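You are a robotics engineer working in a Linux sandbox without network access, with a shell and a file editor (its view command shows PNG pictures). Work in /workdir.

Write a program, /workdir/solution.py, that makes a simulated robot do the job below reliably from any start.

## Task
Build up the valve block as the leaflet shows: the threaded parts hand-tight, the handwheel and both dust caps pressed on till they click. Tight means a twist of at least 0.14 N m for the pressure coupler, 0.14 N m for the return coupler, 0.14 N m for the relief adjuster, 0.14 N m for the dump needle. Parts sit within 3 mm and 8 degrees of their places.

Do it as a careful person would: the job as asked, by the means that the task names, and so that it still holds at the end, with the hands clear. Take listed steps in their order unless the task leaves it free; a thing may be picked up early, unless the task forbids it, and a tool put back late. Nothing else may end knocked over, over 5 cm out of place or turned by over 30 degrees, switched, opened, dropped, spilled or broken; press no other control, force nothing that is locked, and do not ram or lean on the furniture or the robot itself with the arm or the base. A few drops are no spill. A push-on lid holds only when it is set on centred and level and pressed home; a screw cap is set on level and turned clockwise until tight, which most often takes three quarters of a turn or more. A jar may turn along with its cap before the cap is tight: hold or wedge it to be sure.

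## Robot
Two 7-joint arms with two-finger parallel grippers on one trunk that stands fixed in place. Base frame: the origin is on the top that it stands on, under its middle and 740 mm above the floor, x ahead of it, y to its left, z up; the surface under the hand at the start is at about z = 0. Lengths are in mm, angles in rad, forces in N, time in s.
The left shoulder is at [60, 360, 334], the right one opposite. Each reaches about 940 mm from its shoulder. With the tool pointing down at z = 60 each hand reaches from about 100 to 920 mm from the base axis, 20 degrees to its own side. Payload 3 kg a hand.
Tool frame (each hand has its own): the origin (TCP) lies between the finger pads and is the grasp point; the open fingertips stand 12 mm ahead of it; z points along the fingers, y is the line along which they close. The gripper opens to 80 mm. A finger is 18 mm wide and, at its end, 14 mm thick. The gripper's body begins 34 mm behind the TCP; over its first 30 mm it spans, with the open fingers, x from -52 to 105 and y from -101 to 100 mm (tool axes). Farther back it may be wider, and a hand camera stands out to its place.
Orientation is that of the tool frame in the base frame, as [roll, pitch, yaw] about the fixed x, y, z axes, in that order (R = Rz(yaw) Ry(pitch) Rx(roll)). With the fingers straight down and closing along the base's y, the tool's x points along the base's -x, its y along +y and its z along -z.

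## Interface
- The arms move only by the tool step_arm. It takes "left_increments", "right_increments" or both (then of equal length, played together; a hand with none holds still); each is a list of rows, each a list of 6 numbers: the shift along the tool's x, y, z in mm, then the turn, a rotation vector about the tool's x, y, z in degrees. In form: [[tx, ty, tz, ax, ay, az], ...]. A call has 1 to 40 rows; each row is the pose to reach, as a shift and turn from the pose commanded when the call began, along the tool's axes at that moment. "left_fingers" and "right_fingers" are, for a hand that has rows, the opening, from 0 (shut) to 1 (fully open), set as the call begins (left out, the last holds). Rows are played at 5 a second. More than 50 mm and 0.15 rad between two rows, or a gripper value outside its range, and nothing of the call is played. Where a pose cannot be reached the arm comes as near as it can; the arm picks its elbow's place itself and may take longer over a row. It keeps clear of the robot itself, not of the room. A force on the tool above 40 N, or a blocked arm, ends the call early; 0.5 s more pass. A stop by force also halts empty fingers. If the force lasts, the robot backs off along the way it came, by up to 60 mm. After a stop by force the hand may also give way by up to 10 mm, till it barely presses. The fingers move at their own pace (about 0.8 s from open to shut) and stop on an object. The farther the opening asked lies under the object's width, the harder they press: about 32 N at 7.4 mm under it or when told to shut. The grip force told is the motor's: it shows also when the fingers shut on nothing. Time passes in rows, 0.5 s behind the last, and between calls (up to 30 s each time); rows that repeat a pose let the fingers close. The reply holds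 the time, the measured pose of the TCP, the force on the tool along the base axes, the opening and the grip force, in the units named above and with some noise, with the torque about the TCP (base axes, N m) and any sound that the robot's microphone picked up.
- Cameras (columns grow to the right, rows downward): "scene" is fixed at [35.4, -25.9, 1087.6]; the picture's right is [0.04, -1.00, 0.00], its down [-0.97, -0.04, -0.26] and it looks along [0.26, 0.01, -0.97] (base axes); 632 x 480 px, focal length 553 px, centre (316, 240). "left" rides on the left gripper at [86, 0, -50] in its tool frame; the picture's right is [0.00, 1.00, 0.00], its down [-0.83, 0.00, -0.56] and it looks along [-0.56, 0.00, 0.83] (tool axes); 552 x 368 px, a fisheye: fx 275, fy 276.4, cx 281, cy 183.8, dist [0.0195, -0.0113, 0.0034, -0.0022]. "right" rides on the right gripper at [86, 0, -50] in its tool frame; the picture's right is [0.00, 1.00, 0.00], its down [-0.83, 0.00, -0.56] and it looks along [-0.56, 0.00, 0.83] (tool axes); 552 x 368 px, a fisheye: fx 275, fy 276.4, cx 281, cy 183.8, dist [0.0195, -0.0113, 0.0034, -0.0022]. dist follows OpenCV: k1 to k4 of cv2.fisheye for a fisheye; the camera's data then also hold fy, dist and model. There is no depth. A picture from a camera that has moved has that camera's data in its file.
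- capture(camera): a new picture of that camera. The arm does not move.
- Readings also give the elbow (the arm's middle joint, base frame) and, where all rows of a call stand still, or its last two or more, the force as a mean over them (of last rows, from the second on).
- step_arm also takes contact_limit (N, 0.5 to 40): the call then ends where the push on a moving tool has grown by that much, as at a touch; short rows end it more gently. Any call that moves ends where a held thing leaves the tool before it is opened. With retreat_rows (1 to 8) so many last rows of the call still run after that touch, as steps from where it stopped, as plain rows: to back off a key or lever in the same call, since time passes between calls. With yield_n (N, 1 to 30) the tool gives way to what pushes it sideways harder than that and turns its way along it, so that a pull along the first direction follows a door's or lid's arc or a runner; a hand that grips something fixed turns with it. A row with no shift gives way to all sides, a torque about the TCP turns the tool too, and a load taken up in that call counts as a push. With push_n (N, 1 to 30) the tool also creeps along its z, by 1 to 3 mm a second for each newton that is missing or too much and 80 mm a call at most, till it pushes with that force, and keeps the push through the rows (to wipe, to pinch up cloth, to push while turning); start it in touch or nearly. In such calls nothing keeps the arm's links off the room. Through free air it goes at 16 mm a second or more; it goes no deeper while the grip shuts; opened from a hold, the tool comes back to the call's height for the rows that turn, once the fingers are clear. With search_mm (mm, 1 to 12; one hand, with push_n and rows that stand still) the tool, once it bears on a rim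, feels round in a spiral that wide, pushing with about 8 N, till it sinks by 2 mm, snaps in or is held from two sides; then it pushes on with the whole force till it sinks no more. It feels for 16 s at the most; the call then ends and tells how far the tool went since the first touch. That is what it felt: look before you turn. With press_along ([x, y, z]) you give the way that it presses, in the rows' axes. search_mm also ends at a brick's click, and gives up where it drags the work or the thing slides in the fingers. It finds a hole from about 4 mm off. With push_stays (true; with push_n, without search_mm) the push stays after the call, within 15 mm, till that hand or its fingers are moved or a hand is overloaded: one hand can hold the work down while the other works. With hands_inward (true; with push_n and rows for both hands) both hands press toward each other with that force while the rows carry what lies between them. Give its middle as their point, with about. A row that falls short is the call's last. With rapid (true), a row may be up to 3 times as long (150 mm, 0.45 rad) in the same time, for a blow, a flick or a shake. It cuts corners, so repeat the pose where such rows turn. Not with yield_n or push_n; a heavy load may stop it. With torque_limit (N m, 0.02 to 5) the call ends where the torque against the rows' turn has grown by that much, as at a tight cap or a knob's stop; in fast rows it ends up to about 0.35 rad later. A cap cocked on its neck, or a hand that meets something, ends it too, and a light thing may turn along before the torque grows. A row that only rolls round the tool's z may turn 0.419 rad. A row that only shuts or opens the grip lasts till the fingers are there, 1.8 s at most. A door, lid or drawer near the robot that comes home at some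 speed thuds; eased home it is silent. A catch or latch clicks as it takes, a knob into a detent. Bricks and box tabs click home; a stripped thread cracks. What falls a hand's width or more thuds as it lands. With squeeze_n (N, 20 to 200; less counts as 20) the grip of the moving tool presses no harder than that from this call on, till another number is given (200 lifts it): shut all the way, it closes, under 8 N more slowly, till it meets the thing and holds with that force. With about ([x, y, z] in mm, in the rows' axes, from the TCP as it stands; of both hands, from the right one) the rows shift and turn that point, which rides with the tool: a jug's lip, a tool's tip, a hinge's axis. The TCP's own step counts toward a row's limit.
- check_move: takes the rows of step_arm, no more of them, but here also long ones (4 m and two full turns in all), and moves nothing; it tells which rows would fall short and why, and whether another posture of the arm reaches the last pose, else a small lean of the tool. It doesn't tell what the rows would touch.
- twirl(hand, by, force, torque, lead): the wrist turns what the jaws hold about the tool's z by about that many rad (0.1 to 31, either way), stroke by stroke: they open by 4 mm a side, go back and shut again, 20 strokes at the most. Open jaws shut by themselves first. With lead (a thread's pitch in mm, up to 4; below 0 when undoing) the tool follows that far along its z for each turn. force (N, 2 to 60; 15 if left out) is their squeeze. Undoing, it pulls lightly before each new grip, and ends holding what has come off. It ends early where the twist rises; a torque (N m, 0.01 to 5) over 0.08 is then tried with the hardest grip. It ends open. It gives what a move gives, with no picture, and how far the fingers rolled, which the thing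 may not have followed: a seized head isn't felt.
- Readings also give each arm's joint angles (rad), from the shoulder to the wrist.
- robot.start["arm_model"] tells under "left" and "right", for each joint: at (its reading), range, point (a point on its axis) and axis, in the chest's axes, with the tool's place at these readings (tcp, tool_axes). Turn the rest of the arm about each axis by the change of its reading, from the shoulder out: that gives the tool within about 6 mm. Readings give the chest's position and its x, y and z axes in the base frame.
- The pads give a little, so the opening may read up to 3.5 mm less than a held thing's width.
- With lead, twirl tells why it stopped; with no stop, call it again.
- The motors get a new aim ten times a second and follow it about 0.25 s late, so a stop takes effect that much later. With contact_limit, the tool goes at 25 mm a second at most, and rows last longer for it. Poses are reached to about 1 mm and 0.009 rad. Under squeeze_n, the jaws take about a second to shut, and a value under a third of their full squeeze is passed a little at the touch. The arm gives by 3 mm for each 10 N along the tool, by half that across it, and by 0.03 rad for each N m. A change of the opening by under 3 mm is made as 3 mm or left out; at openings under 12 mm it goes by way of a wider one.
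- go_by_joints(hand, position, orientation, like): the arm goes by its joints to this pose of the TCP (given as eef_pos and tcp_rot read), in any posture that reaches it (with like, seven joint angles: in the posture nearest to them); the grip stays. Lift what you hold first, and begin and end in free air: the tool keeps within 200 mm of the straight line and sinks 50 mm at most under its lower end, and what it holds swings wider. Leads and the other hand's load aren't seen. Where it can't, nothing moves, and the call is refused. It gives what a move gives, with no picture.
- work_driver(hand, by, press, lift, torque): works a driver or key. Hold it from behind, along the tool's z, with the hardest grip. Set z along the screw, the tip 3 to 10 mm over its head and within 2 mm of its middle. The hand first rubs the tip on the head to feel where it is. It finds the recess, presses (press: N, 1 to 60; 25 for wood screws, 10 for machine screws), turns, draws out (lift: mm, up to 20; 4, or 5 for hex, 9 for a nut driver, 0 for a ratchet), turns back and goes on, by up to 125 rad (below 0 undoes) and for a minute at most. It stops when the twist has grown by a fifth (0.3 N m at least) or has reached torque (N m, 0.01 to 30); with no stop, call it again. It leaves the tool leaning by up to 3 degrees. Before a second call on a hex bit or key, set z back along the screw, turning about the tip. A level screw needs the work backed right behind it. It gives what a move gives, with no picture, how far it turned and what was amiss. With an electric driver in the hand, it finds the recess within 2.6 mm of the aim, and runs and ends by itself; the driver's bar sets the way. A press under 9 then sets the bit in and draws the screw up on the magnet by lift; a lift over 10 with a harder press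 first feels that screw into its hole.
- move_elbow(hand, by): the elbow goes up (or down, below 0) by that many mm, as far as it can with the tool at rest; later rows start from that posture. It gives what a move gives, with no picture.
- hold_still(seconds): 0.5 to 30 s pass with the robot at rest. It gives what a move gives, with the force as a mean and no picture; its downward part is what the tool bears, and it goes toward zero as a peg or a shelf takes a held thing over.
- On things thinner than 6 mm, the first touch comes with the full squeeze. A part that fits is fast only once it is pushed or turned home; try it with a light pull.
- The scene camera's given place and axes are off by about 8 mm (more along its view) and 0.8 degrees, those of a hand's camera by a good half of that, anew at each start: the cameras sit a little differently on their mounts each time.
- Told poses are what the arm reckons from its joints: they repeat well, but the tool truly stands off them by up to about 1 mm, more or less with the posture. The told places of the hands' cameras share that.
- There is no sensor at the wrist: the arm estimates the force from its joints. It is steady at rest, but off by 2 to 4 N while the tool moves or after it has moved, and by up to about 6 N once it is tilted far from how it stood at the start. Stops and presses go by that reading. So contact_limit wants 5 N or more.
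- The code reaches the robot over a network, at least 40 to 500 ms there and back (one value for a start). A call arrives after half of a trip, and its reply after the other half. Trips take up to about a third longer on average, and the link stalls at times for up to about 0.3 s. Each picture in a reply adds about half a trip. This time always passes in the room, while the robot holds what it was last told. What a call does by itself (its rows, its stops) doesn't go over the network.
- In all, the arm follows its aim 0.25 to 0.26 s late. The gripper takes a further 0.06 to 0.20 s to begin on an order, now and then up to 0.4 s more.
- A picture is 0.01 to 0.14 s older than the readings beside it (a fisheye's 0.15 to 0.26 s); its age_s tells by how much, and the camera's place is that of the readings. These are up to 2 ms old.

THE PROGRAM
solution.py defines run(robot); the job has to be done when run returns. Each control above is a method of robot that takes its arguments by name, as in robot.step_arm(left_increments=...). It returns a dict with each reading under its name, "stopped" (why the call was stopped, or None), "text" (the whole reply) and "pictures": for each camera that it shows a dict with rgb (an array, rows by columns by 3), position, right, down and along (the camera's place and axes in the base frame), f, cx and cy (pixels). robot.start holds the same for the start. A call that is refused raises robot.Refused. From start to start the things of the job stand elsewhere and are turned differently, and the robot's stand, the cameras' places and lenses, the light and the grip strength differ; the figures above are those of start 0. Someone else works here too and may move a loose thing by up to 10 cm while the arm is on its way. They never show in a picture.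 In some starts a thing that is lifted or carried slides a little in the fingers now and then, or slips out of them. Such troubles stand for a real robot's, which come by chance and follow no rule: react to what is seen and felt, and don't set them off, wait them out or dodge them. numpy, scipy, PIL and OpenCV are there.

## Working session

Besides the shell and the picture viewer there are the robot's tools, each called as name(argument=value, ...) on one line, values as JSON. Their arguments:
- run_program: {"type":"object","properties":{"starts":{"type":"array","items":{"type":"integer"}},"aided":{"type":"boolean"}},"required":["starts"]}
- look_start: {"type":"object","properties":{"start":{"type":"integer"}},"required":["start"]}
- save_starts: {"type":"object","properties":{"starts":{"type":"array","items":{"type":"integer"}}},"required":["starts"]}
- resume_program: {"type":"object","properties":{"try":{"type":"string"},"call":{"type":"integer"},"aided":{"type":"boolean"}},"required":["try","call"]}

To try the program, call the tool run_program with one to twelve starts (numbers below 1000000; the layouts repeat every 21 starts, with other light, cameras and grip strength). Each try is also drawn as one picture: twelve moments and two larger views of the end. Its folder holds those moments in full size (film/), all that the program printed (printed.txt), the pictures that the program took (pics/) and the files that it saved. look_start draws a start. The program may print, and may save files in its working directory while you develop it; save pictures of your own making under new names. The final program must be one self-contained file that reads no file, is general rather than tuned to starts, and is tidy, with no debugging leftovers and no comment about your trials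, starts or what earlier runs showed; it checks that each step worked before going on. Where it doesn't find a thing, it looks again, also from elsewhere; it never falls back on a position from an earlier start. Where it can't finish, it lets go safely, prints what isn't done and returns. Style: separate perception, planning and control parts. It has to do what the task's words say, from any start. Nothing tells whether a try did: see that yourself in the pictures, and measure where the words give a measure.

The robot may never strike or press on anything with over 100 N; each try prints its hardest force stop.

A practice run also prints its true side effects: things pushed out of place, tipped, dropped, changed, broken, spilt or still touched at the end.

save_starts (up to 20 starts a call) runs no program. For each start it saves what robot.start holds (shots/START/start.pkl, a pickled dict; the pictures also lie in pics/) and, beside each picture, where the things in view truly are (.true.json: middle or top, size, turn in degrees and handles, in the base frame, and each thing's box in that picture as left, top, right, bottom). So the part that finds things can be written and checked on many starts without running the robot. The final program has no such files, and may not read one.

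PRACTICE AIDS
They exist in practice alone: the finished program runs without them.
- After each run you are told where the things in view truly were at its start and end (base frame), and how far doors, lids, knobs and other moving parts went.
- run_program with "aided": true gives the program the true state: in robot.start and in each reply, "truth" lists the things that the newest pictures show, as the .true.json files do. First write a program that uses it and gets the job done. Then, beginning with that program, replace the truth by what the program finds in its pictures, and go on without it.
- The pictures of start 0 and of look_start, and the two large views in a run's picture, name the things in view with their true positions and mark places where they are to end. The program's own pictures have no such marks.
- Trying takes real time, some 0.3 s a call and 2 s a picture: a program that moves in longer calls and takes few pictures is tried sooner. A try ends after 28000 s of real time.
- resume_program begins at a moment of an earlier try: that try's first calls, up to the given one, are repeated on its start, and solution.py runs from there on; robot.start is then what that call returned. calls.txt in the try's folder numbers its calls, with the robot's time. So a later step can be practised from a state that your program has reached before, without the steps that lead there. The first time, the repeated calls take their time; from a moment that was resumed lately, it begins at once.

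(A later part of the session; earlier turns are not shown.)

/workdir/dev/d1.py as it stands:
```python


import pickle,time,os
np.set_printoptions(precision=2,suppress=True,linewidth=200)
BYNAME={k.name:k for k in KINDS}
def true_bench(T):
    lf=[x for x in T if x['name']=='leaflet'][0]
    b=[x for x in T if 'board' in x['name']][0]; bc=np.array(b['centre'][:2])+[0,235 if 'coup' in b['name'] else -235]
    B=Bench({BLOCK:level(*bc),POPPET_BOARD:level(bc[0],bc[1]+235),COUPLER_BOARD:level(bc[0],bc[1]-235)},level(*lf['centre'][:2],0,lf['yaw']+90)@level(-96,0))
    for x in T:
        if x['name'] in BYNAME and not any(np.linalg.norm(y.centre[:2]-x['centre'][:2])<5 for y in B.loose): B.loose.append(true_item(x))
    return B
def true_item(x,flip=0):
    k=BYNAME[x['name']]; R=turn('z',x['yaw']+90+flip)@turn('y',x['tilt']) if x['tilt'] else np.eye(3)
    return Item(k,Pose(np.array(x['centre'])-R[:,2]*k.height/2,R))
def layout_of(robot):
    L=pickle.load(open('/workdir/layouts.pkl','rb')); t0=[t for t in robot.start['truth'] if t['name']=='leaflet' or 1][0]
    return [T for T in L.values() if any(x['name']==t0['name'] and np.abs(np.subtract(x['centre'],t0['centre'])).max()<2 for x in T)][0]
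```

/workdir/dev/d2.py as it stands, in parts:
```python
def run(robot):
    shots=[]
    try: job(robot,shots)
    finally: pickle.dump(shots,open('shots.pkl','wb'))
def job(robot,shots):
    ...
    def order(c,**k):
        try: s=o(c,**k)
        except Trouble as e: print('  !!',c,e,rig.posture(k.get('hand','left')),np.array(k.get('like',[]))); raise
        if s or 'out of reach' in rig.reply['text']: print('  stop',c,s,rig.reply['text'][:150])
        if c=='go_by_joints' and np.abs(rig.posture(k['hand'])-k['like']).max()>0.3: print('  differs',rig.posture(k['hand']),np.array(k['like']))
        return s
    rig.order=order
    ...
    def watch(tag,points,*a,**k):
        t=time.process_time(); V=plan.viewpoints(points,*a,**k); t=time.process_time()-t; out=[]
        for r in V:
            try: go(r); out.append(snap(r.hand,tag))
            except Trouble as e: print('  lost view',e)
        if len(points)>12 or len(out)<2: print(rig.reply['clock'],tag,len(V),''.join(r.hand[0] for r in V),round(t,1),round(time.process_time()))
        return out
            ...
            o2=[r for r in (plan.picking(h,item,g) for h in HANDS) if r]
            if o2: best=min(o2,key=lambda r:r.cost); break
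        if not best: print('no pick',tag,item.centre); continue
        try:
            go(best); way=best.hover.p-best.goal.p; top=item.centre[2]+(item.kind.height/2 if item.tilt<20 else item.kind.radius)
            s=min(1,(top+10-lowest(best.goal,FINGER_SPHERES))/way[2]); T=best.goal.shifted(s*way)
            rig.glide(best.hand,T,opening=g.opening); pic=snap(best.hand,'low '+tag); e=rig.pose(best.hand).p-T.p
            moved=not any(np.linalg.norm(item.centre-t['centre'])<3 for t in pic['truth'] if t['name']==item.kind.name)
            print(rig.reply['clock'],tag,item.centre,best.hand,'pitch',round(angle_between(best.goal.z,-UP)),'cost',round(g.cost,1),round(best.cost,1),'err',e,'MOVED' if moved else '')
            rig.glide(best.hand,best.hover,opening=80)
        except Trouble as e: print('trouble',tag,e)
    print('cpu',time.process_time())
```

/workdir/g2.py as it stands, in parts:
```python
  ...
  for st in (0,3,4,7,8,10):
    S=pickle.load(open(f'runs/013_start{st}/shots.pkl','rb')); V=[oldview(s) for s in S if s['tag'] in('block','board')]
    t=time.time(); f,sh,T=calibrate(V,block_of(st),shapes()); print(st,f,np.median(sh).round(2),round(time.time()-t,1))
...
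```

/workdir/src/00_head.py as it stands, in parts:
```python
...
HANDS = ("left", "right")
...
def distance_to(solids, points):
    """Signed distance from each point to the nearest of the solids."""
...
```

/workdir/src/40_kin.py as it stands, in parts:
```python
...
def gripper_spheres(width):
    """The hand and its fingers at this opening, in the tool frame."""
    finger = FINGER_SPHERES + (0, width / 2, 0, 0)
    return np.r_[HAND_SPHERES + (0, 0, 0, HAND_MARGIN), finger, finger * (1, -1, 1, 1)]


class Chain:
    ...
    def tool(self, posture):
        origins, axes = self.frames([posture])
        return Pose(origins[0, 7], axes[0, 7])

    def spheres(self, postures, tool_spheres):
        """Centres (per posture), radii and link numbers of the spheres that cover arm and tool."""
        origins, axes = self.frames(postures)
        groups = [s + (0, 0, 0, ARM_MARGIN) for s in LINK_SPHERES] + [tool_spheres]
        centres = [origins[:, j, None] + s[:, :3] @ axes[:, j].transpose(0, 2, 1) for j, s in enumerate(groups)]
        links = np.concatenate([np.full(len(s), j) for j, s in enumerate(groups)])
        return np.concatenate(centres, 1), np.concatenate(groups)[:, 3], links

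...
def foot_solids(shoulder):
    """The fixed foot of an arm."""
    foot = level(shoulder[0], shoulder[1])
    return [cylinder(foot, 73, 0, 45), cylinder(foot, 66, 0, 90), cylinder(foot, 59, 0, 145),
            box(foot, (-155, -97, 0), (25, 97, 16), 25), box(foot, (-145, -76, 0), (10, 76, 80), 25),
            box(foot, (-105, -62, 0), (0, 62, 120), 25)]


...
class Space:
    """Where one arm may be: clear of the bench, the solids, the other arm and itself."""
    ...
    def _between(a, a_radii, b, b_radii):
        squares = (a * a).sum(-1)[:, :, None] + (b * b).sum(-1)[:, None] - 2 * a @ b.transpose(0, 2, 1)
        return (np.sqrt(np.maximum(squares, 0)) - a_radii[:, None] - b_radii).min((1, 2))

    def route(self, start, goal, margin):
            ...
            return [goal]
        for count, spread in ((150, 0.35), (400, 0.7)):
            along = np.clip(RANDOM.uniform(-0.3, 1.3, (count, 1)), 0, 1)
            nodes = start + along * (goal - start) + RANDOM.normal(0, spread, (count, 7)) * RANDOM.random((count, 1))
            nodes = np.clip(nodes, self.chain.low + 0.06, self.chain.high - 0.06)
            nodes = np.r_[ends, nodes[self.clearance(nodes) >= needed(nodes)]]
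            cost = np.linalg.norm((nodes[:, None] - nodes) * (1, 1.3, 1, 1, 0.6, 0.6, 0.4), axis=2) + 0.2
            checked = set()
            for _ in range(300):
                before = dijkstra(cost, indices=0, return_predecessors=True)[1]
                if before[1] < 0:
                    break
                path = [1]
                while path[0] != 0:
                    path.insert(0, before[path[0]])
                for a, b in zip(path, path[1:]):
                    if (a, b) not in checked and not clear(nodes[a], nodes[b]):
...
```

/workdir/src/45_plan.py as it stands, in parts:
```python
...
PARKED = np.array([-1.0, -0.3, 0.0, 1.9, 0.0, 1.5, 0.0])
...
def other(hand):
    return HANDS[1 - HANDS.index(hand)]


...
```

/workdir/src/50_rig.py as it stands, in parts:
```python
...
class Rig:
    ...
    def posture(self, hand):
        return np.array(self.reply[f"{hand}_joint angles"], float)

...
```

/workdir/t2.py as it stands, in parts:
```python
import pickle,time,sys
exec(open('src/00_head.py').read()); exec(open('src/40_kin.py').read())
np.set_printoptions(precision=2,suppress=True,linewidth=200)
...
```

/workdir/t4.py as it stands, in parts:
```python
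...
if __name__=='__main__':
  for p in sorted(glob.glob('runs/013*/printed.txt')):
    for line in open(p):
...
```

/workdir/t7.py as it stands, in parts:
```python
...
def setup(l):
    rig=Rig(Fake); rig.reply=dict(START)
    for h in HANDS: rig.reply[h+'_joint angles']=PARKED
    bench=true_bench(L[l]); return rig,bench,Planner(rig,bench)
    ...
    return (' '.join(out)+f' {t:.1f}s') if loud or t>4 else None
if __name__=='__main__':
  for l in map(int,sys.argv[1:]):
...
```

run_program(starts=[1,10], aided=true)

```text
start 1: the program ran to its end; ended at 583 s after 302 calls; force stops 0; side effects: none; picture: runs/014_start1/film.png
truly, at the start (base frame, mm): check poppet middle [128.0, 115.0, 21.0], turned -166.0 degrees; check spring middle [264.0, 50.0, 26.0], turned 174.0 degrees; check poppet middle [361.0, -67.0, 31.0], turned -152.0 degrees; check spring middle [423.0, 80.0, 16.0], turned 175.0 degrees; relief poppet middle [107.0, -31.0, 21.0], turned -39.0 degrees; relief spring middle [195.0, 88.0, 8.0], turned -108.0 degrees; pressure coupler middle [158.0, 24.0, 33.0], turned 179.0 degrees; return coupler middle [400.0, -24.0, 28.0], turned 177.0 degrees; relief adjuster middle [324.0, -448.0, 19.0], turned 131.0 degrees; dump needle middle [510.0, -371.0, 28.0], turned 92.0 degrees; pressure dust cap middle [75.0, -95.0, 9.0], turned 168.0 degrees; return dust cap middle [176.0, -231.0, 12.0], turned 59.0 degrees; dump handwheel middle [445.0, 297.0, 9.0], turned 76.0 degrees; leaflet middle [580.0, -86.0, 133.0], turned -96.0 degrees; poppet board middle [290.0, 205.0, 10.0], turned -90.0 degrees; coupler board middle [290.0, -265.0, 12.0], turned -90.0 degrees
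truly, at the end (base frame, mm): check poppet middle [128.0, 115.0, 21.0], turned -166.0 degrees; check spring middle [264.0, 50.0, 26.0], turned 174.0 degrees; check spring middle [423.0, 80.0, 16.0], turned 175.0 degrees; relief poppet middle [107.0, -31.0, 21.0], turned -39.0 degrees; relief spring middle [195.0, 88.0, 8.0], turned -108.0 degrees; pressure coupler middle [158.0, 24.0, 33.0], turned 179.0 degrees; return coupler middle [400.0, -24.0, 28.0], turned 177.0 degrees; relief adjuster middle [324.0, -448.0, 19.0], turned 131.0 degrees; dump needle middle [510.0, -371.0, 28.0], turned 92.0 degrees; pressure dust cap middle [75.0, -95.0, 9.0], turned 168.0 degrees; return dust cap middle [176.0, -231.0, 12.0], turned 59.0 degrees; dump handwheel middle [445.0, 297.0, 9.0], turned 76.0 degrees; coupler board middle [290.0, -265.0, 12.0], turned -90.0 degrees; leaflet middle [580.0, -86.0, 133.0], turned -96.0 degrees
36.4 overview 4 llrr 0.2 1
87.5 calib 7 lllllll 0.1 1
132.6 calib 7 rrrrrrr 0.1 1
  lost view found no clear way for the arm
275.1 survey 20 rrrrrrrrrrllllllllll 0.7 24
298.9 0 dump handwheel [445. 297.   9.] left pitch 0 cost 0.0 1.3 err [-0.8  0.4 -0.4] 
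327.5 1 check poppet [128. 115.  21.] right pitch 0 cost 0.0 0.7 err [ 0.7  0.7 -0.7] 
350.4 2 relief spring [195.  88.   8.] right pitch 15 cost 0.2 2.0 err [0.15 0.42 0.38] 
371.0 3 check spring [423.  80.  16.] right pitch 0 cost 0.0 0.7 err [-0.   0.7 -0.2] 
no pick 4 check spring [264.  50.  26.]
404.5 5 pressure coupler [158.  24.  33.] right pitch 0 cost 0.0 0.9 err [ 0.  -0.1 -0.4] 
426.4 6 return coupler [400. -24.  28.] right pitch 0 cost 1.0 0.5 err [-1.1  0.5  0.1] 
459.9 7 relief poppet [107. -31.  21.] left pitch 25 cost 1.7 2.1 err [0.16 0.03 0.74] 
479.7 8 check poppet [361. -67.  31.] left pitch 0 cost 0.0 1.3 err [-0.8  0.2  0.4] 
  !! go_by_joints the robot refused: it found no way there; nothing moved [ 1.01  0.29  0.49  2.39 -0.26  0.69 -1.54] [ 1.09  0.29  0.44  2.36 -0.26  0.67 -0.07]
  !! go_by_joints the robot refused: it found no way there; nothing moved [ 1.05  0.29  0.46  2.38 -0.25  0.69 -1.06] [ 1.07  0.29  0.46  2.37 -0.26  0.68 -0.56]
  !! go_by_joints the robot refused: it found no way there; nothing moved [ 1.07  0.27  0.42  2.36 -0.36  0.68 -0.67] [ 1.09  0.29  0.44  2.36 -0.26  0.67 -0.07]
  !! go_by_joints the robot refused: it found no way there; nothing moved [ 1.07  0.27  0.42  2.36 -0.36  0.68 -0.67] [ 1.09  0.29  0.44  2.36 -0.26  0.67 -0.07]
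  lost view the robot refused: it found no way there; nothing moved
494.7 close 9 pressure dust cap 2 ll 0.1 30
502.7 9 pressure dust cap [ 75. -95.   9.] left pitch 0 cost 0.0 1.6 err [0.1 0.  0.2] 
527.4 10 return dust cap [ 176. -231.   12.] left pitch 15 cost 1.0 1.4 err [-0.09 -0.41  0.38] 
554.5 11 dump needle [ 510. -371.   28.] right pitch 0 cost 1.0 0.2 err [-0.2 -0.2 -0.1] 
580.3 12 relief adjuster [ 324. -448.   19.] right pitch 0 cost 0.0 3.7 err [ 0.2  0.2 -0.1] 
cpu 32.040714341

start 10: the program ran to its end; ended at 505 s after 331 calls; force stops 0; side effects: none; picture: runs/014_start10/film.png
truly, at the start (base frame, mm): check poppet middle [360.0, 190.0, 21.0], turned 130.0 degrees; check spring middle [419.0, 36.0, 16.0], turned 107.0 degrees; check poppet middle [77.0, 35.0, 21.0], turned -42.0 degrees; check spring middle [381.0, 1.0, 16.0], turned 106.0 degrees; relief poppet middle [459.0, -130.0, 7.0], turned 127.0 degrees; relief spring middle [359.0, -229.0, 26.0], turned 125.0 degrees; pressure coupler middle [357.0, -95.0, 43.0], turned 11.0 degrees; return coupler middle [419.0, -186.0, 13.0], turned 96.0 degrees; relief adjuster middle [258.0, -596.0, 19.0], turned -20.0 degrees; dump needle middle [116.0, -118.0, 28.0], turned -62.0 degrees; pressure dust cap middle [166.0, -529.0, 9.0], turned -48.0 degrees; return dust cap middle [424.0, -337.0, 12.0], turned -55.0 degrees; dump handwheel middle [212.0, 236.0, 9.0], turned 57.0 degrees; leaflet middle [576.0, -75.0, 133.0], turned -86.0 degrees; coupler board middle [290.0, -415.0, 12.0], turned -90.0 degrees; poppet board middle [290.0, 55.0, 10.0], turned -90.0 degrees
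truly, at the end (base frame, mm): check poppet middle [360.0, 190.0, 21.0], turned 130.0 degrees; check spring middle [419.0, 36.0, 16.0], turned 107.0 degrees; check poppet middle [77.0, 35.0, 21.0], turned -42.0 degrees; check spring middle [381.0, 1.0, 16.0], turned 106.0 degrees; relief poppet middle [459.0, -130.0, 7.0], turned 127.0 degrees; relief spring middle [359.0, -229.0, 26.0], turned 125.0 degrees; pressure coupler middle [357.0, -95.0, 43.0], turned 11.0 degrees; return coupler middle [419.0, -186.0, 13.0], turned 96.0 degrees; relief adjuster middle [258.0, -596.0, 19.0], turned -20.0 degrees; dump needle middle [116.0, -118.0, 28.0], turned -62.0 degrees; pressure dust cap middle [166.0, -529.0, 9.0], turned -48.0 degrees; return dust cap middle [424.0, -337.0, 12.0], turned -55.0 degrees; dump handwheel middle [212.0, 236.0, 9.0], turned 57.0 degrees; coupler board middle [290.0, -415.0, 12.0], turned -90.0 degrees
5 ] [ 1.01 -0.    0.14  2.73  0.76  0.86  0.5 ]
313.6 3 check poppet [77. 35. 21.] left pitch 35 cost 2.3 1.5 err [ 0.2   0.3  -0.42] 
327.8 4 check spring [381.   1.  16.] left pitch 0 cost 0.0 0.6 err [-0.2  0.  -0.5] 
355.0 5 pressure coupler [357. -95.  43.] right pitch 0 cost 0.0 0.6 err [-0.2 -0.4  0. ] 
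  !! go_by_joints the robot refused: it found no way there; nothing moved [ 0.06  0.07  0.38  2.34 -0.26  1.15 -0.16] [ 1.49  0.33  0.14  2.29 -0.64  0.77 -0.72]
  !! go_by_joints the robot refused: it found no way there; nothing moved [ 0.99  0.25  0.25  2.31 -0.53  0.9  -0.52] [ 1.49  0.33  0.14  2.29 -0.64  0.77 -0.72]
  !! go_by_joints the robot refused: it found no way there; nothing moved [ 1.37  0.17  0.03  2.38 -0.42  0.77 -0.68] [ 1.49  0.33  0.14  2.29 -0.64  0.77 -0.72]
  !! go_by_joints the robot refused: it found no way there; nothing moved [ 1.37  0.17  0.03  2.38 -0.42  0.77 -0.68] [ 1.49  0.33  0.14  2.29 -0.64  0.77 -0.72]
  lost view the robot refused: it found no way there; nothing moved
  !! go_by_joints the robot refused: it found no way there; nothing moved [ 1.81  0.26 -0.33  2.4  -0.21  0.61  0.48] [ 2.25  0.34 -0.7   2.43  0.01  0.46  1.62]
  !! go_by_joints the robot refused: it found no way there; nothing moved [ 1.81  0.26 -0.33  2.4  -0.21  0.61  0.48] [ 2.03  0.3  -0.52  2.42 -0.1   0.54  1.05]
  !! go_by_joints the robot refused: it found no way there; nothing moved [ 1.81  0.26 -0.33  2.4  -0.21  0.61  0.48] [ 1.95  0.24 -0.44  2.4  -0.11  0.61  0.92]
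  !! go_by_joints the robot refused: it found no way there; nothing moved [ 1.81  0.26 -0.33  2.4  -0.21  0.61  0.48] [ 2.03  0.3  -0.52  2.42 -0.1   0.54  1.05]
  lost view the robot refused: it found no way there; nothing moved
373.9 close 6 dump needle 2 ll 0.1 32
moved? 6 dump needle [ 116. -118.   28.] []
no pick 7 relief poppet [ 459. -130.    7.]
408.1 8 return coupler [ 419. -186.   13.] right pitch 15 cost 0.6 1.5 err [0.11 0.15 0.09] 
434.3 9 relief spring [ 359. -229.   26.] left pitch 0 cost 0.0 2.4 err [-0.1  0.   0.5] 
459.5 10 return dust cap [ 424. -337.   12.] right pitch 0 cost 0.0 1.1 err [-0.5 -0.6  0.5] 
469.8 close 11 pressure dust cap 1 r 0.1 36
480.4 11 pressure dust cap [ 166. -529.    9.] right pitch 15 cost 1.0 5.0 err [ 0.33  0.23 -0.42] 
  differs [-0.73  0.01 -0.14  2.7  -0.03  0.69 -1.09] [-0.26  0.02 -0.61  2.7  -0.01  0.69 -1.11]
503.5 12 relief adjuster [ 258. -596.   19.] right pitch 0 cost 0.0 2.0 err [-0.1 -0.3  0.2] 
cpu 37.413344121
```

```bash
cd /workdir; cat > t10.py <<'E'
from t7 import *
import re
rig,bench,plan=setup(1)
def report(h,q):
    C=rig.chains[h]; c,r,l=C.spheres([q],gripper_spheres(80)); c=c[0]; out=[]
    for name,S in (('post',rig.mast[3:]),('base',rig.mast[:3]),('feet',rig.feet)):
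        g=distance_to(S,c)-r; g[l<2]=999; k=g.argmin(); out.append(f'{name} {g[k]:.0f} link{l[k]} at{c[k].round()}')
    w=l>=4; i=l<=1; out.append(f'self {Space._between(c[None,w],r[w],c[None,i],r[i])[0]:.0f}')
    return distance_to(rig.mast,c[l>1]).__sub__(r[l>1]).min(),' | '.join(out)+f' tcp{C.tool(q).p.round()}'
if __name__=='__main__':
  for d in sys.argv[1:]:
    seen=set()
    for line in open(d+'/printed.txt'):
        if '!!' in line and 'refused' in line:
            a,b=[np.array(x.split(),float) for x in re.findall(r'\[([^\]]*)\]',line)[-2:]]
            if tuple(b) in seen: continue
            seen.add(tuple(b))
            h=min(HANDS,key=lambda h:abs(report(h,b)[0]-20)) if 'right' not in line and 'left' not in line else ('left' if 'left' in line else 'right')
            print('refused',h,report(h,b)[1])
    S=pickle.load(open(d+'/shots.pkl','rb'))
    for m,t in sorted(report(s['hand'],s['now'][s['hand']+'_joint angles']) for s in S)[:6]: print('ok',t)
E
python t10.py runs/014_start1 runs/014_start10; head -12 runs/014_start10/printed.txt | cut -c1-200
```

```text
refused left post 59 link7 at[ 88. -39. 182.] | base 43 link7 at[ 88. -39. 182.] | feet 114 link7 at[  65. -166.  159.] | self 137 tcp[  75. -121.  108.]
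refused left post 28 link7 at[  8. -66. 161.] | base 38 link7 at[  8. -66. 161.] | feet 112 link7 at[ 132. -178.  166.] | self 136 tcp[  74. -115.  105.]
ok post 53 link7 at[ 33. -87. 111.] | base 11 link7 at[108. -35. 134.] | feet 121 link7 at[ 133. -153.   83.] | self 135 tcp[111. -45.  66.]
ok post 39 link7 at[ 48. -68. 114.] | base 17 link7 at[112. -57. 128.] | feet 109 link7 at[  19. -151.  108.] | self 125 tcp[ 75. -95.  40.]
ok post 31 link4 at[ 69. -45. 291.] | base 18 link7 at[103.  28. 147.] | feet 205 link5 at[137. -88. 284.] | self 83 tcp[190.  27.  98.]
ok post 18 link4 at[ 63.   8. 305.] | base 19 link7 at[102.  17. 150.] | feet 172 link7 at[201. 148. 186.] | self 124 tcp[167.  75. 101.]
ok post 44 link4 at[ 35. -99. 312.] | base 20 link7 at[ 92. -53. 110.] | feet 197 link7 at[ 66. -82. 155.] | self 75 tcp[125. -19. 106.]
ok post 24 link4 at[ 62. -45. 295.] | base 21 link7 at[ 99.  58. 138.] | feet 208 link7 at[ 84.  67. 138.] | self 93 tcp[158.  24.  87.]
refused left post 110 link3 at[110.  65. 478.] | base 288 link7 at[ 259. -272.  173.] | feet 100 link7 at[ 220. -381.  212.] | self 208 tcp[ 286. -355.  125.]
refused left post 116 link3 at[ 74. 112. 555.] | base 240 link7 at[ 279. -178.  192.] | feet 98 link7 at[ 206. -288.  206.] | self 186 tcp[ 298. -265.  146.]
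refused left post 24 link7 at[ 25. -64. 162.] | base 20 link7 at[ 30. -56. 145.] | feet 58 link7 at[  68. -218.  162.] | self 144 tcp[  72. -134.  100.]
refused left post 29 link5 at[ 63. -43. 307.] | base 21 link7 at[ 92. -43. 153.] | feet 72 link7 at[ 100. -215.  153.] | self 129 tcp[ 107. -129.  104.]
refused left post 31 link7 at[ 32. -65. 151.] | base 27 link7 at[ 32. -65. 151.] | feet 86 link7 at[  63. -188.  152.] | self 130 tcp[ 118. -115.  100.]
refused left post 32 link7 at[ 34. -62. 177.] | base 46 link7 at[ 34. -62. 177.] | feet 90 link7 at[  50. -188.  174.] | self 133 tcp[ 111. -121.  121.]
ok post 24 link7 at[ 57.  27. 169.] | base 22 link7 at[106. -20.  77.] | feet 159 link7 at[126. 120. 106.] | self 82 tcp[98. 34. 65.]
ok post 22 link3 at[-19. -93. 461.] | base 223 link7 at[ 268. -144.  217.] | feet 140 link7 at[ 222. -265.  245.] | self 63 tcp[ 294. -227.  168.]
ok post 43 link7 at[ 57.  54. 190.] | base 27 link7 at[111.   9.  92.] | feet 153 link7 at[144. 143. 145.] | self 64 tcp[121.  58.  98.]
ok post 56 link7 at[ 94.   3. 169.] | base 27 link7 at[103.  50.  98.] | feet 191 link7 at[110.  95. 154.] | self 82 tcp[119.   8. 105.]
ok post 72 link4 at[ 61.  24. 474.] | base 101 link7 at[113.  86. 198.] | feet 186 link7 at[ 92. 127. 252.] | self 132 tcp[152.  65. 204.]
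ok post 76 link7 at[ 70. -60. 295.] | base 104 link7 at[145. -62. 196.] | feet 145 link7 at[  72. -173.  248.] | self 148 tcp[119. -99. 202.]
30.3 overview 4 rrll 0.2 1
  !! go_by_joints the robot refused: it found no way there; nothing moved [ 1.41  0.27 -0.23  2.27 -0.25  0.52  1.27] [1.2  0.86 0.01 1.32 0.36 0.96 1.48]
  !! go_by_joints the robot refused: it found no way there; nothing moved [ 1.41  0.27 -0.23  2.27 -0.25  0.52  1.27] [ 1.31  0.56 -0.11  1.79  0.06  0.74  1.38]
  !! go_by_joints the robot refused: it found no way there; nothing moved [ 1.41  0.27 -0.23  2.27 -0.25  0.52  1.27] [ 1.31  0.56 -0.11  1.79  0.06  0.74  1.38]
  !! go_by_joints the robot refused: it found no way there; nothing moved [ 1.41  0.27 -0.23  2.27 -0.25  0.52  1.27] [ 1.31  0.56 -0.11  1.79  0.06  0.74  1.38]
  lost view the robot refused: it found no way there; nothing moved
57.6 calib 7 lllllll 0.1 1
130.5 calib 7 rrrrrrr 0.1 22
226.4 survey 20 rrrrrrrrrlllllllllll 0.7 25
248.3 0 dump handwheel [212. 236.   9.] right pitch 15 cost 1.0 1.7 err [-0.71  0.45  0.18] 
267.0 1 check poppet [360. 190.  21.] left pitch 0 cost 0.0 1.3 err [-0.4  0.5 -0.2] 
291.9 2 check spring [419.  36.  16.] left pitch 0 cost 0.0 1.0 err [-0.2 -0.2  0.2] 
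```

```bash
cd /workdir; cat > t10.py <<'E'
from t7 import *
import re
rig,bench,plan=setup(1)
def report(h,q):
    C=rig.chains[h]; c,r,l=C.spheres([q],gripper_spheres(80)); c=c[0]; out=[]; vals=[]
    oc,orr,ol=rig.chains[other(h)].spheres([PARKED],gripper_spheres(80))
    for name,S in (('post',rig.mast[3:]),('ofoot',foot_solids(rig.chains[other(h)].shoulder)),('foot',foot_solids(C.shoulder))):
        g=distance_to(S,c)-r; g[l<2]=999; k=g.argmin(); out.append(f'{name} {g[k]:.0f} L{l[k]} {c[k].round()}'); vals.append(g[k])
    D=np.linalg.norm(c[:,None]-oc[0],axis=-1)-r[:,None]-orr; a,b=np.unravel_index(D.argmin(),D.shape); out.append(f'other {D.min():.0f} L{l[a]}-{ol[b]}'); vals.append(D.min())
    return vals,h+' '+' | '.join(out)+f' tcp{C.tool(q).p.round()}'
if __name__=='__main__':
  acc=[]
  for d in sys.argv[1:]:
    seen=set()
    for line in open(d+'/printed.txt'):
        if '!!' in line and 'refused' in line:
            a,b=[np.array(x.split(),float) for x in re.findall(r'\[([^\]]*)\]',line)[-2:]]
            if tuple(b) in seen: continue
            seen.add(tuple(b)); print('refused',report('right' if 'right' in line else 'left',b)[1])
    S=pickle.load(open(d+'/shots.pkl','rb'))
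    acc+=[report(s['hand'],s['now'][s['hand']+'_joint angles']) for s in S if not s['tag'].startswith('low')]
  for k in (1,3):
    for m,t in sorted(acc,key=lambda a:a[0][k])[:5]: print('ok',k,t)
E
python t10.py runs/014_start1 runs/014_start10; grep -n -i -m5 "refus\|no way" runs/014_start10/calls.txt | cut -c1-400
```

```text
refused left post 59 L7 [ 88. -39. 182.] | ofoot 114 L7 [  65. -166.  159.] | foot 318 L7 [ 88. -39. 182.] | other 56 L5-1 tcp[  75. -121.  108.]
refused left post 28 L7 [  8. -66. 161.] | ofoot 112 L7 [ 132. -178.  166.] | foot 320 L2 [ 88. 308. 531.] | other 58 L5-1 tcp[  74. -115.  105.]
refused left post 110 L3 [110.  65. 478.] | ofoot 100 L7 [ 220. -381.  212.] | foot 272 L2 [117. 214. 468.] | other 59 L5-1 tcp[ 286. -355.  125.]
refused left post 116 L3 [ 74. 112. 555.] | ofoot 98 L7 [ 206. -288.  206.] | foot 301 L2 [ 88. 254. 508.] | other 58 L5-1 tcp[ 298. -265.  146.]
refused left post 24 L7 [ 25. -64. 162.] | ofoot 58 L7 [  68. -218.  162.] | foot 318 L2 [ 65. 293. 529.] | other 49 L7-0 tcp[  72. -134.  100.]
refused left post 29 L5 [ 63. -43. 307.] | ofoot 72 L7 [ 100. -215.  153.] | foot 317 L7 [ 92. -43. 153.] | other 62 L7-0 tcp[ 107. -129.  104.]
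refused left post 31 L7 [ 32. -65. 151.] | ofoot 86 L7 [  63. -188.  152.] | foot 320 L2 [ 33. 305. 531.] | other 72 L5-1 tcp[ 118. -115.  100.]
refused left post 32 L7 [ 34. -62. 177.] | ofoot 90 L7 [  50. -188.  174.] | foot 323 L2 [ 42. 314. 534.] | other 67 L5-1 tcp[ 111. -121.  121.]
ok 1 left post 107 L4 [116.  12. 487.] | ofoot 77 L7 [  95. -209.  147.] | foot 311 L2 [ 67. 273. 520.] | other 43 L5-1 tcp[ 182. -213.   98.]
ok 1 left post 129 L7 [  98. -138.  223.] | ofoot 88 L7 [ 166. -245.  198.] | foot 310 L2 [119. 294. 520.] | other 71 L7-0 tcp[ 168. -184.  104.]
ok 1 left post 63 L7 [  18. -106.  164.] | ofoot 88 L7 [  94. -194.  138.] | foot 319 L2 [102. 313. 530.] | other 61 L5-1 tcp[ 98. -89.  97.]
ok 1 right post 27 L4 [ 61.  37. 322.] | ofoot 109 L7 [165. 202. 161.] | foot 321 L2 [  96. -319.  532.] | other 75 L5-0 tcp[135. 108. 107.]
ok 1 right post 149 L2 [  96. -133.  573.] | ofoot 110 L7 [170. 213. 191.] | foot 305 L2 [ 103. -270.  514.] | other 38 L4-0 tcp[229. 196.  97.]
ok 3 right post 149 L2 [  96. -133.  573.] | ofoot 110 L7 [170. 213. 191.] | foot 305 L2 [ 103. -270.  514.] | other 38 L4-0 tcp[229. 196.  97.]
ok 3 left post 107 L4 [116.  12. 487.] | ofoot 77 L7 [  95. -209.  147.] | foot 311 L2 [ 67. 273. 520.] | other 43 L5-1 tcp[ 182. -213.   98.]
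ok 3 left post 76 L7 [ 70. -60. 295.] | ofoot 145 L7 [  72. -173.  248.] | foot 328 L2 [ 60. 337. 539.] | other 44 L7-1 tcp[119. -99. 202.]
ok 3 left post 186 L3 [ 85. 190. 618.] | ofoot 162 L7 [ 210. -220.  257.] | foot 319 L2 [ 99. 311. 530.] | other 46 L6-1 tcp[ 244. -201.  200.]
ok 3 right post 121 L4 [104.  50. 487.] | ofoot 153 L7 [198. 223. 255.] | foot 323 L2 [  80. -315.  534.] | other 50 L6-0 tcp[216. 199. 194.]
```

```bash
cd /workdir; python - <<'E'
s=open('dev/d2.py').read()
s=s.replace('''    finally: pickle.dump(shots,open('shots.pkl','wb'))''','''    finally: pickle.dump(shots,open('shots.pkl','wb')); pickle.dump(LOG,open('moves.pkl','wb'))
LOG=[]''')
s=s.replace('''        try: s=o(c,**k)
        except Trouble as e: print('  !!',c,e,rig.posture(k.get('hand','left')),np.array(k.get('like',[]))); raise
''','''        if c=='go_by_joints': LOG.append([k['hand'],rig.posture(k['hand']),np.array(k['like']),rig.posture(other(k['hand'])),None])
        try: s=o(c,**k)
        except Trouble as e:
            if c!='go_by_joints': print('  !!',c,e)
            raise
        if c=='go_by_joints': LOG[-1][4]=rig.posture(k['hand'])
''')
s=s.replace("if len(points)>12 or len(out)<2: print","if len(out)<2: print")
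s=s.replace("            print(rig.reply['clock'],tag,item.centre,best.hand,'pitch'","            if moved: print(rig.reply['clock'],tag,item.centre,best.hand,'pitch'")
s=s.replace("        if c=='go_by_joints' and np.abs(rig.posture(k['hand'])-k['like']).max()>0.3: print('  differs',rig.posture(k['hand']),np.array(k['like']))\n","")
open('dev/d2.py','w').write(s)
s=open('src/40_kin.py').read()
s=s.replace("for _ in range(300):","for _ in range(120):")
open('src/40_kin.py','w').write(s)
E
cat src/00_head.py src/10_parts.py src/40_kin.py src/45_plan.py src/50_rig.py dev/d1.py dev/d2.py > solution.py
```

```text
(no output)
```

run_program(starts=[29,33,34,35,36,38,40,41,21,25,30,32], aided=true)

```text
start 29: the program ran to its end; ended at 609 s after 340 calls; force stops 5, the hardest at 48 N; side effects: none; picture: runs/015_start29/film.png
truly, at the start (base frame, mm): check poppet middle [363.0, 98.0, 31.0], turned 1.0 degrees; check spring middle [194.0, 298.0, 16.0], turned -58.0 degrees; check poppet middle [395.0, 62.0, 21.0], turned -27.0 degrees; check spring middle [135.0, 31.0, 16.0], turned 180.0 degrees; relief poppet middle [115.0, 219.0, 21.0], turned 169.0 degrees; relief spring middle [471.0, 361.0, 16.0], turned 95.0 degrees; pressure coupler middle [417.0, -46.0, 33.0], turned -174.0 degrees; return coupler middle [422.0, -101.0, 13.0], turned 57.0 degrees; relief adjuster middle [144.0, -120.0, 19.0], turned 32.0 degrees; dump needle middle [180.0, 31.0, 28.0], turned -96.0 degrees; return dust cap middle [383.0, -141.0, 12.0], turned 83.0 degrees; dump handwheel middle [293.0, 431.0, 9.0], turned 172.0 degrees; leaflet middle [552.0, 37.0, 133.0], turned -91.0 degrees; poppet board middle [290.0, 255.0, 10.0], turned -90.0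 degrees
truly, at the end (base frame, mm): check poppet middle [363.0, 98.0, 31.0], turned 1.0 degrees; check spring middle [194.0, 298.0, 16.0], turned -58.0 degrees; check poppet middle [395.0, 62.0, 21.0], turned -27.0 degrees; check spring middle [135.0, 31.0, 16.0], turned 180.0 degrees; relief poppet middle [115.0, 219.0, 21.0], turned 169.0 degrees; relief spring middle [471.0, 361.0, 16.0], turned 95.0 degrees; pressure coupler middle [417.0, -46.0, 33.0], turned -174.0 degrees; return coupler middle [422.0, -101.0, 13.0], turned 57.0 degrees; relief adjuster middle [144.0, -120.0, 19.0], turned 32.0 degrees; dump needle middle [180.0, 31.0, 28.0], turned -96.0 degrees; pressure dust cap middle [400.0, -473.0, 9.0], turned -75.0 degrees; return dust cap middle [383.0, -141.0, 12.0], turned 83.0 degrees; dump handwheel middle [293.0, 431.0, 9.0], turned 172.0 degrees; coupler board middle [290.0, -215.0, 12.0], turned -90.0 degrees
  lost view the robot refused: it found no way there; nothing moved
  stop go_by_joints stopped (right hand): the force on the tool passed its limit at 40 N (the readings are from after the stop); the commanded pose is now the measured one clock: 146.2
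left_eef_pos: [312.9, 753.9, 528.1]
left_tcp_rot: [-3.138, 0.042, -2.147]
left_contact_force: [0.2, 0.0, 0.4]
left_moment: [-0.15, 0.12, 
  stop go_by_joints stopped (right hand): the force on the tool passed its limit at 48 N (the readings are from after the stop); the commanded pose is now the measured one clock: 147.6
left_eef_pos: [312.4, 754.1, 528.0]
left_tcp_rot: [-3.138, 0.042, -2.145]
left_contact_force: [0.6, 0.5, 0.9]
left_moment: [-0.12, 0.12, 
  stop go_by_joints stopped (right hand): the force on the tool passed its limit at 42 N (the readings are from after the stop); the commanded pose is now the measured one clock: 149.0
left_eef_pos: [312.5, 754.0, 527.9]
left_tcp_rot: [-3.138, 0.042, -2.145]
left_contact_force: [1.3, 0.9, 0.9]
left_moment: [-0.08, 0.21, 
  stop go_by_joints stopped (right hand): the force on the tool passed its limit at 40 N (the readings are from after the stop); the commanded pose is now the measured one clock: 150.2
left_eef_pos: [312.0, 754.3, 527.8]
left_tcp_rot: [-3.138, 0.042, -2.145]
left_contact_force: [0.5, 0.7, 0.2]
left_moment: [-0.17, 0.2, -
  lost view stopped (right hand): the force on the tool passed its limit at 40 N (the readings are from after the stop); the commanded pose is now the measured one
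  stop go_by_joints stopped (right hand): the force on the tool passed its limit at 42 N (the readings are from after the stop); the commanded pose is now the measured one clock: 152.3
left_eef_pos: [312.5, 753.4, 527.7]
left_tcp_rot: [-3.138, 0.042, -2.145]
left_contact_force: [0.6, 0.3, 0.7]
left_moment: [-0.13, 0.12, 
  lost view the robot refused: it found no way there; nothing moved
  lost view the robot refused: it found no way there; nothing moved
285.3 close 0 dump handwheel 2 ll 0.2 7
no pick 9 return coupler [ 423. -101.   13.]
cpu 24.486310163

start 33: the program ran to its end; ended at 450 s after 305 calls; force stops 0; side effects: none; picture: runs/015_start33/film.png
truly, at the start (base frame, mm): check poppet middle [111.0, -153.0, 21.0], turned -83.0 degrees; check spring middle [379.0, 334.0, 16.0], turned -25.0 degrees; check poppet middle [135.0, -78.0, 21.0], turned -147.0 degrees; check spring middle [185.0, 229.0, 16.0], turned 118.0 degrees; relief poppet middle [330.0, 247.0, 21.0], turned -116.0 degrees; relief spring middle [75.0, -57.0, 16.0], turned 37.0 degrees; pressure coupler middle [424.0, -207.0, 15.0], turned 96.0 degrees; return coupler middle [404.0, -337.0, 28.0], turned 107.0 degrees; relief adjuster middle [180.0, -165.0, 16.0], turned -93.0 degrees; dump needle middle [273.0, -495.0, 28.0], turned 32.0 degrees; pressure dust cap middle [175.0, -527.0, 9.0], turned 142.0 degrees; return dust cap middle [328.0, -570.0, 12.0], turned 43.0 degrees; dump handwheel middle [389.0, 23.0, 9.0], turned -160.0 degrees; leaflet middle [565.0, -79.0, 133.0], turned -93.0 degrees; coupler board middle [290.0, -365.0, 12.0], turned -90.0 degrees; poppet board middle [290.0, 105.0, 10.0], turned -90.0 degrees
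truly, at the end (base frame, mm): check poppet middle [111.0, -153.0, 21.0], turned -83.0 degrees; check spring middle [379.0, 334.0, 16.0], turned -25.0 degrees; check poppet middle [135.0, -78.0, 21.0], turned -147.0 degrees; check spring middle [185.0, 229.0, 16.0], turned 118.0 degrees; relief poppet middle [330.0, 247.0, 21.0], turned -116.0 degrees; relief spring middle [75.0, -57.0, 16.0], turned 37.0 degrees; pressure coupler middle [424.0, -207.0, 15.0], turned 96.0 degrees; return coupler middle [404.0, -337.0, 28.0], turned 107.0 degrees; relief adjuster middle [180.0, -165.0, 16.0], turned -93.0 degrees; dump needle middle [273.0, -495.0, 28.0], turned 32.0 degrees; pressure dust cap middle [175.0, -527.0, 9.0], turned 142.0 degrees; return dust cap middle [328.0, -570.0, 12.0], turned 43.0 degrees; dump handwheel middle [389.0, 23.0, 9.0], turned -160.0 degrees; coupler board middle [290.0, -365.0, 12.0], turned -90.0 degrees
  lost view the robot refused: it found no way there; nothing moved
  lost view the robot refused: it found no way there; nothing moved
  lost view the robot refused: it found no way there; nothing moved
334.6 close 6 check poppet 2 ll 0.2 10
425.5 close 11 pressure dust cap 0  0.2 17
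moved? 11 pressure dust cap [ 175. -527.    9.] []
cpu 17.900329154

start 34: the program ran to its end; ended at 424 s after 299 calls; force stops 0; side effects: none; picture: runs/015_start34/film.png
truly, at the start (base frame, mm): check poppet middle [384.0, -45.0, 21.0], turned 139.0 degrees; check spring middle [332.0, -122.0, 7.0], turned 91.0 degrees; check poppet middle [135.0, -211.0, 21.0], turned 28.0 degrees; check spring middle [337.0, -177.0, 16.0], turned -71.0 degrees; relief poppet middle [116.0, 156.0, 21.0], turned -6.0 degrees; relief spring middle [106.0, 36.0, 16.0], turned 143.0 degrees; pressure coupler middle [318.0, -567.0, 33.0], turned -92.0 degrees; return coupler middle [368.0, -352.0, 28.0], turned 62.0 degrees; relief adjuster middle [136.0, -646.0, 19.0], turned -107.0 degrees; dump needle middle [337.0, -676.0, 28.0], turned -166.0 degrees; pressure dust cap middle [16.0, -504.0, 9.0], turned 133.0 degrees; return dust cap middle [126.0, -464.0, 12.0], turned 166.0 degrees; dump handwheel middle [21.0, -98.0, 9.0], turned 71.0 degrees; leaflet middle [528.0, -151.0, 133.0], turned -91.0 degrees; coupler board middle [240.0, -465.0, 12.0], turned -90.0 degrees
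truly, at the end (base frame, mm): check spring middle [337.0, -177.0, 16.0], turned -71.0 degrees; relief poppet middle [116.0, 156.0, 21.0], turned -6.0 degrees; relief spring middle [106.0, 36.0, 16.0], turned 143.0 degrees; pressure coupler middle [318.0, -567.0, 33.0], turned -92.0 degrees; return coupler middle [368.0, -352.0, 28.0], turned 62.0 degrees; relief adjuster middle [136.0, -646.0, 19.0], turned -107.0 degrees; dump needle middle [337.0, -676.0, 28.0], turned -166.0 degrees; pressure dust cap middle [16.0, -504.0, 9.0], turned 133.0 degrees; return dust cap middle [126.0, -464.0, 12.0], turned 166.0 degrees; dump handwheel middle [21.0, -98.0, 9.0], turned 71.0 degrees; coupler board middle [240.0, -465.0, 12.0], turned -90.0 degrees
  lost view the robot refused: it found no way there; nothing moved
  lost view the robot refused: it found no way there; nothing moved
  lost view the robot refused: it found no way there; nothing moved
260.4 close 3 dump handwheel 2 ll 0.1 6
trouble 3 dump handwheel the robot refused: it found no way there; nothing moved
358.6 close 8 return dust cap 0  0.2 11
moved? 8 return dust cap [ 126. -464.   12.] []
358.6 close 9 pressure dust cap 0  0.2 11
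moved? 9 pressure dust cap [  16. -504.    9.] []
  lost view found no clear way for the arm
386.4 close 11 relief adjuster 2 rr 0.2 25
cpu 25.296678044

start 35: the program ran to its end; ended at 413 s after 312 calls; force stops 0; side effects: none; picture: runs/015_start35/film.png
truly, at the start (base frame, mm): check poppet middle [230.0, 282.0, 21.0], turned -28.0 degrees; check spring middle [328.0, 321.0, 16.0], turned -62.0 degrees; check poppet middle [429.0, 114.0, 21.0], turned 21.0 degrees; check spring middle [461.0, 202.0, 16.0], turned 111.0 degrees; relief poppet middle [177.0, -46.0, 7.0], turned -84.0 degrees; relief spring middle [138.0, -66.0, 16.0], turned -47.0 degrees; pressure coupler middle [258.0, -445.0, 33.0], turned 104.0 degrees; return coupler middle [168.0, -284.0, 28.0], turned 10.0 degrees; relief adjuster middle [222.0, -171.0, 29.0], turned -41.0 degrees; dump needle middle [326.0, -451.0, 28.0], turned -42.0 degrees; pressure dust cap middle [382.0, -458.0, 9.0], turned 82.0 degrees; return dust cap middle [134.0, -496.0, 12.0], turned 41.0 degrees; dump handwheel middle [79.0, 137.0, 9.0], turned -134.0 degrees; leaflet middle [578.0, -206.0, 133.0], turned -76.0 degrees; coupler board middle [290.0, -315.0, 12.0], turned -90.0 degrees
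truly, at the end (base frame, mm): check poppet middle [230.0, 282.0, 21.0], turned -28.0 degrees; check spring middle [328.0, 321.0, 16.0], turned -62.0 degrees; check poppet middle [429.0, 114.0, 21.0], turned 21.0 degrees; check spring middle [461.0, 202.0, 16.0], turned 111.0 degrees; relief poppet middle [177.0, -46.0, 7.0], turned -84.0 degrees; relief spring middle [138.0, -66.0, 16.0], turned -47.0 degrees; pressure coupler middle [258.0, -445.0, 33.0], turned 104.0 degrees; return coupler middle [168.0, -284.0, 28.0], turned 10.0 degrees; relief adjuster middle [222.0, -171.0, 29.0], turned -41.0 degrees; dump needle middle [326.0, -451.0, 28.0], turned -42.0 degrees; pressure dust cap middle [382.0, -458.0, 9.0], turned 82.0 degrees; return dust cap middle [134.0, -496.0, 12.0], turned 41.0 degrees; dump handwheel middle [79.0, 137.0, 9.0], turned -134.0 degrees; coupler board middle [290.0, -315.0, 12.0], turned -90.0 degrees; leaflet middle [578.0, -206.0, 133.0], turned -76.0 degrees
the arm was blocked; the commanded pose is now the measured one clock: 189.5
left_eef_pos: [317.0, 751.6, 527.5]
left_tcp_rot: [3.142, 0.044, -2.142]
left_contact_force: [1.1, 0.6, 1.3]
left_moment: [-0.05, 0.05, 0
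  stop go_by_joints stopped (right hand): the arm was blocked (hand on something outside); the commanded pose is now the measured one clock: 190.5
left_eef_pos: [316.8, 751.8, 527.5]
left_tcp_rot: [3.142, 0.044, -2.142]
left_contact_force: [1.9, 1.1, 0.5]
left_moment: [-0.12, 0.21, 0
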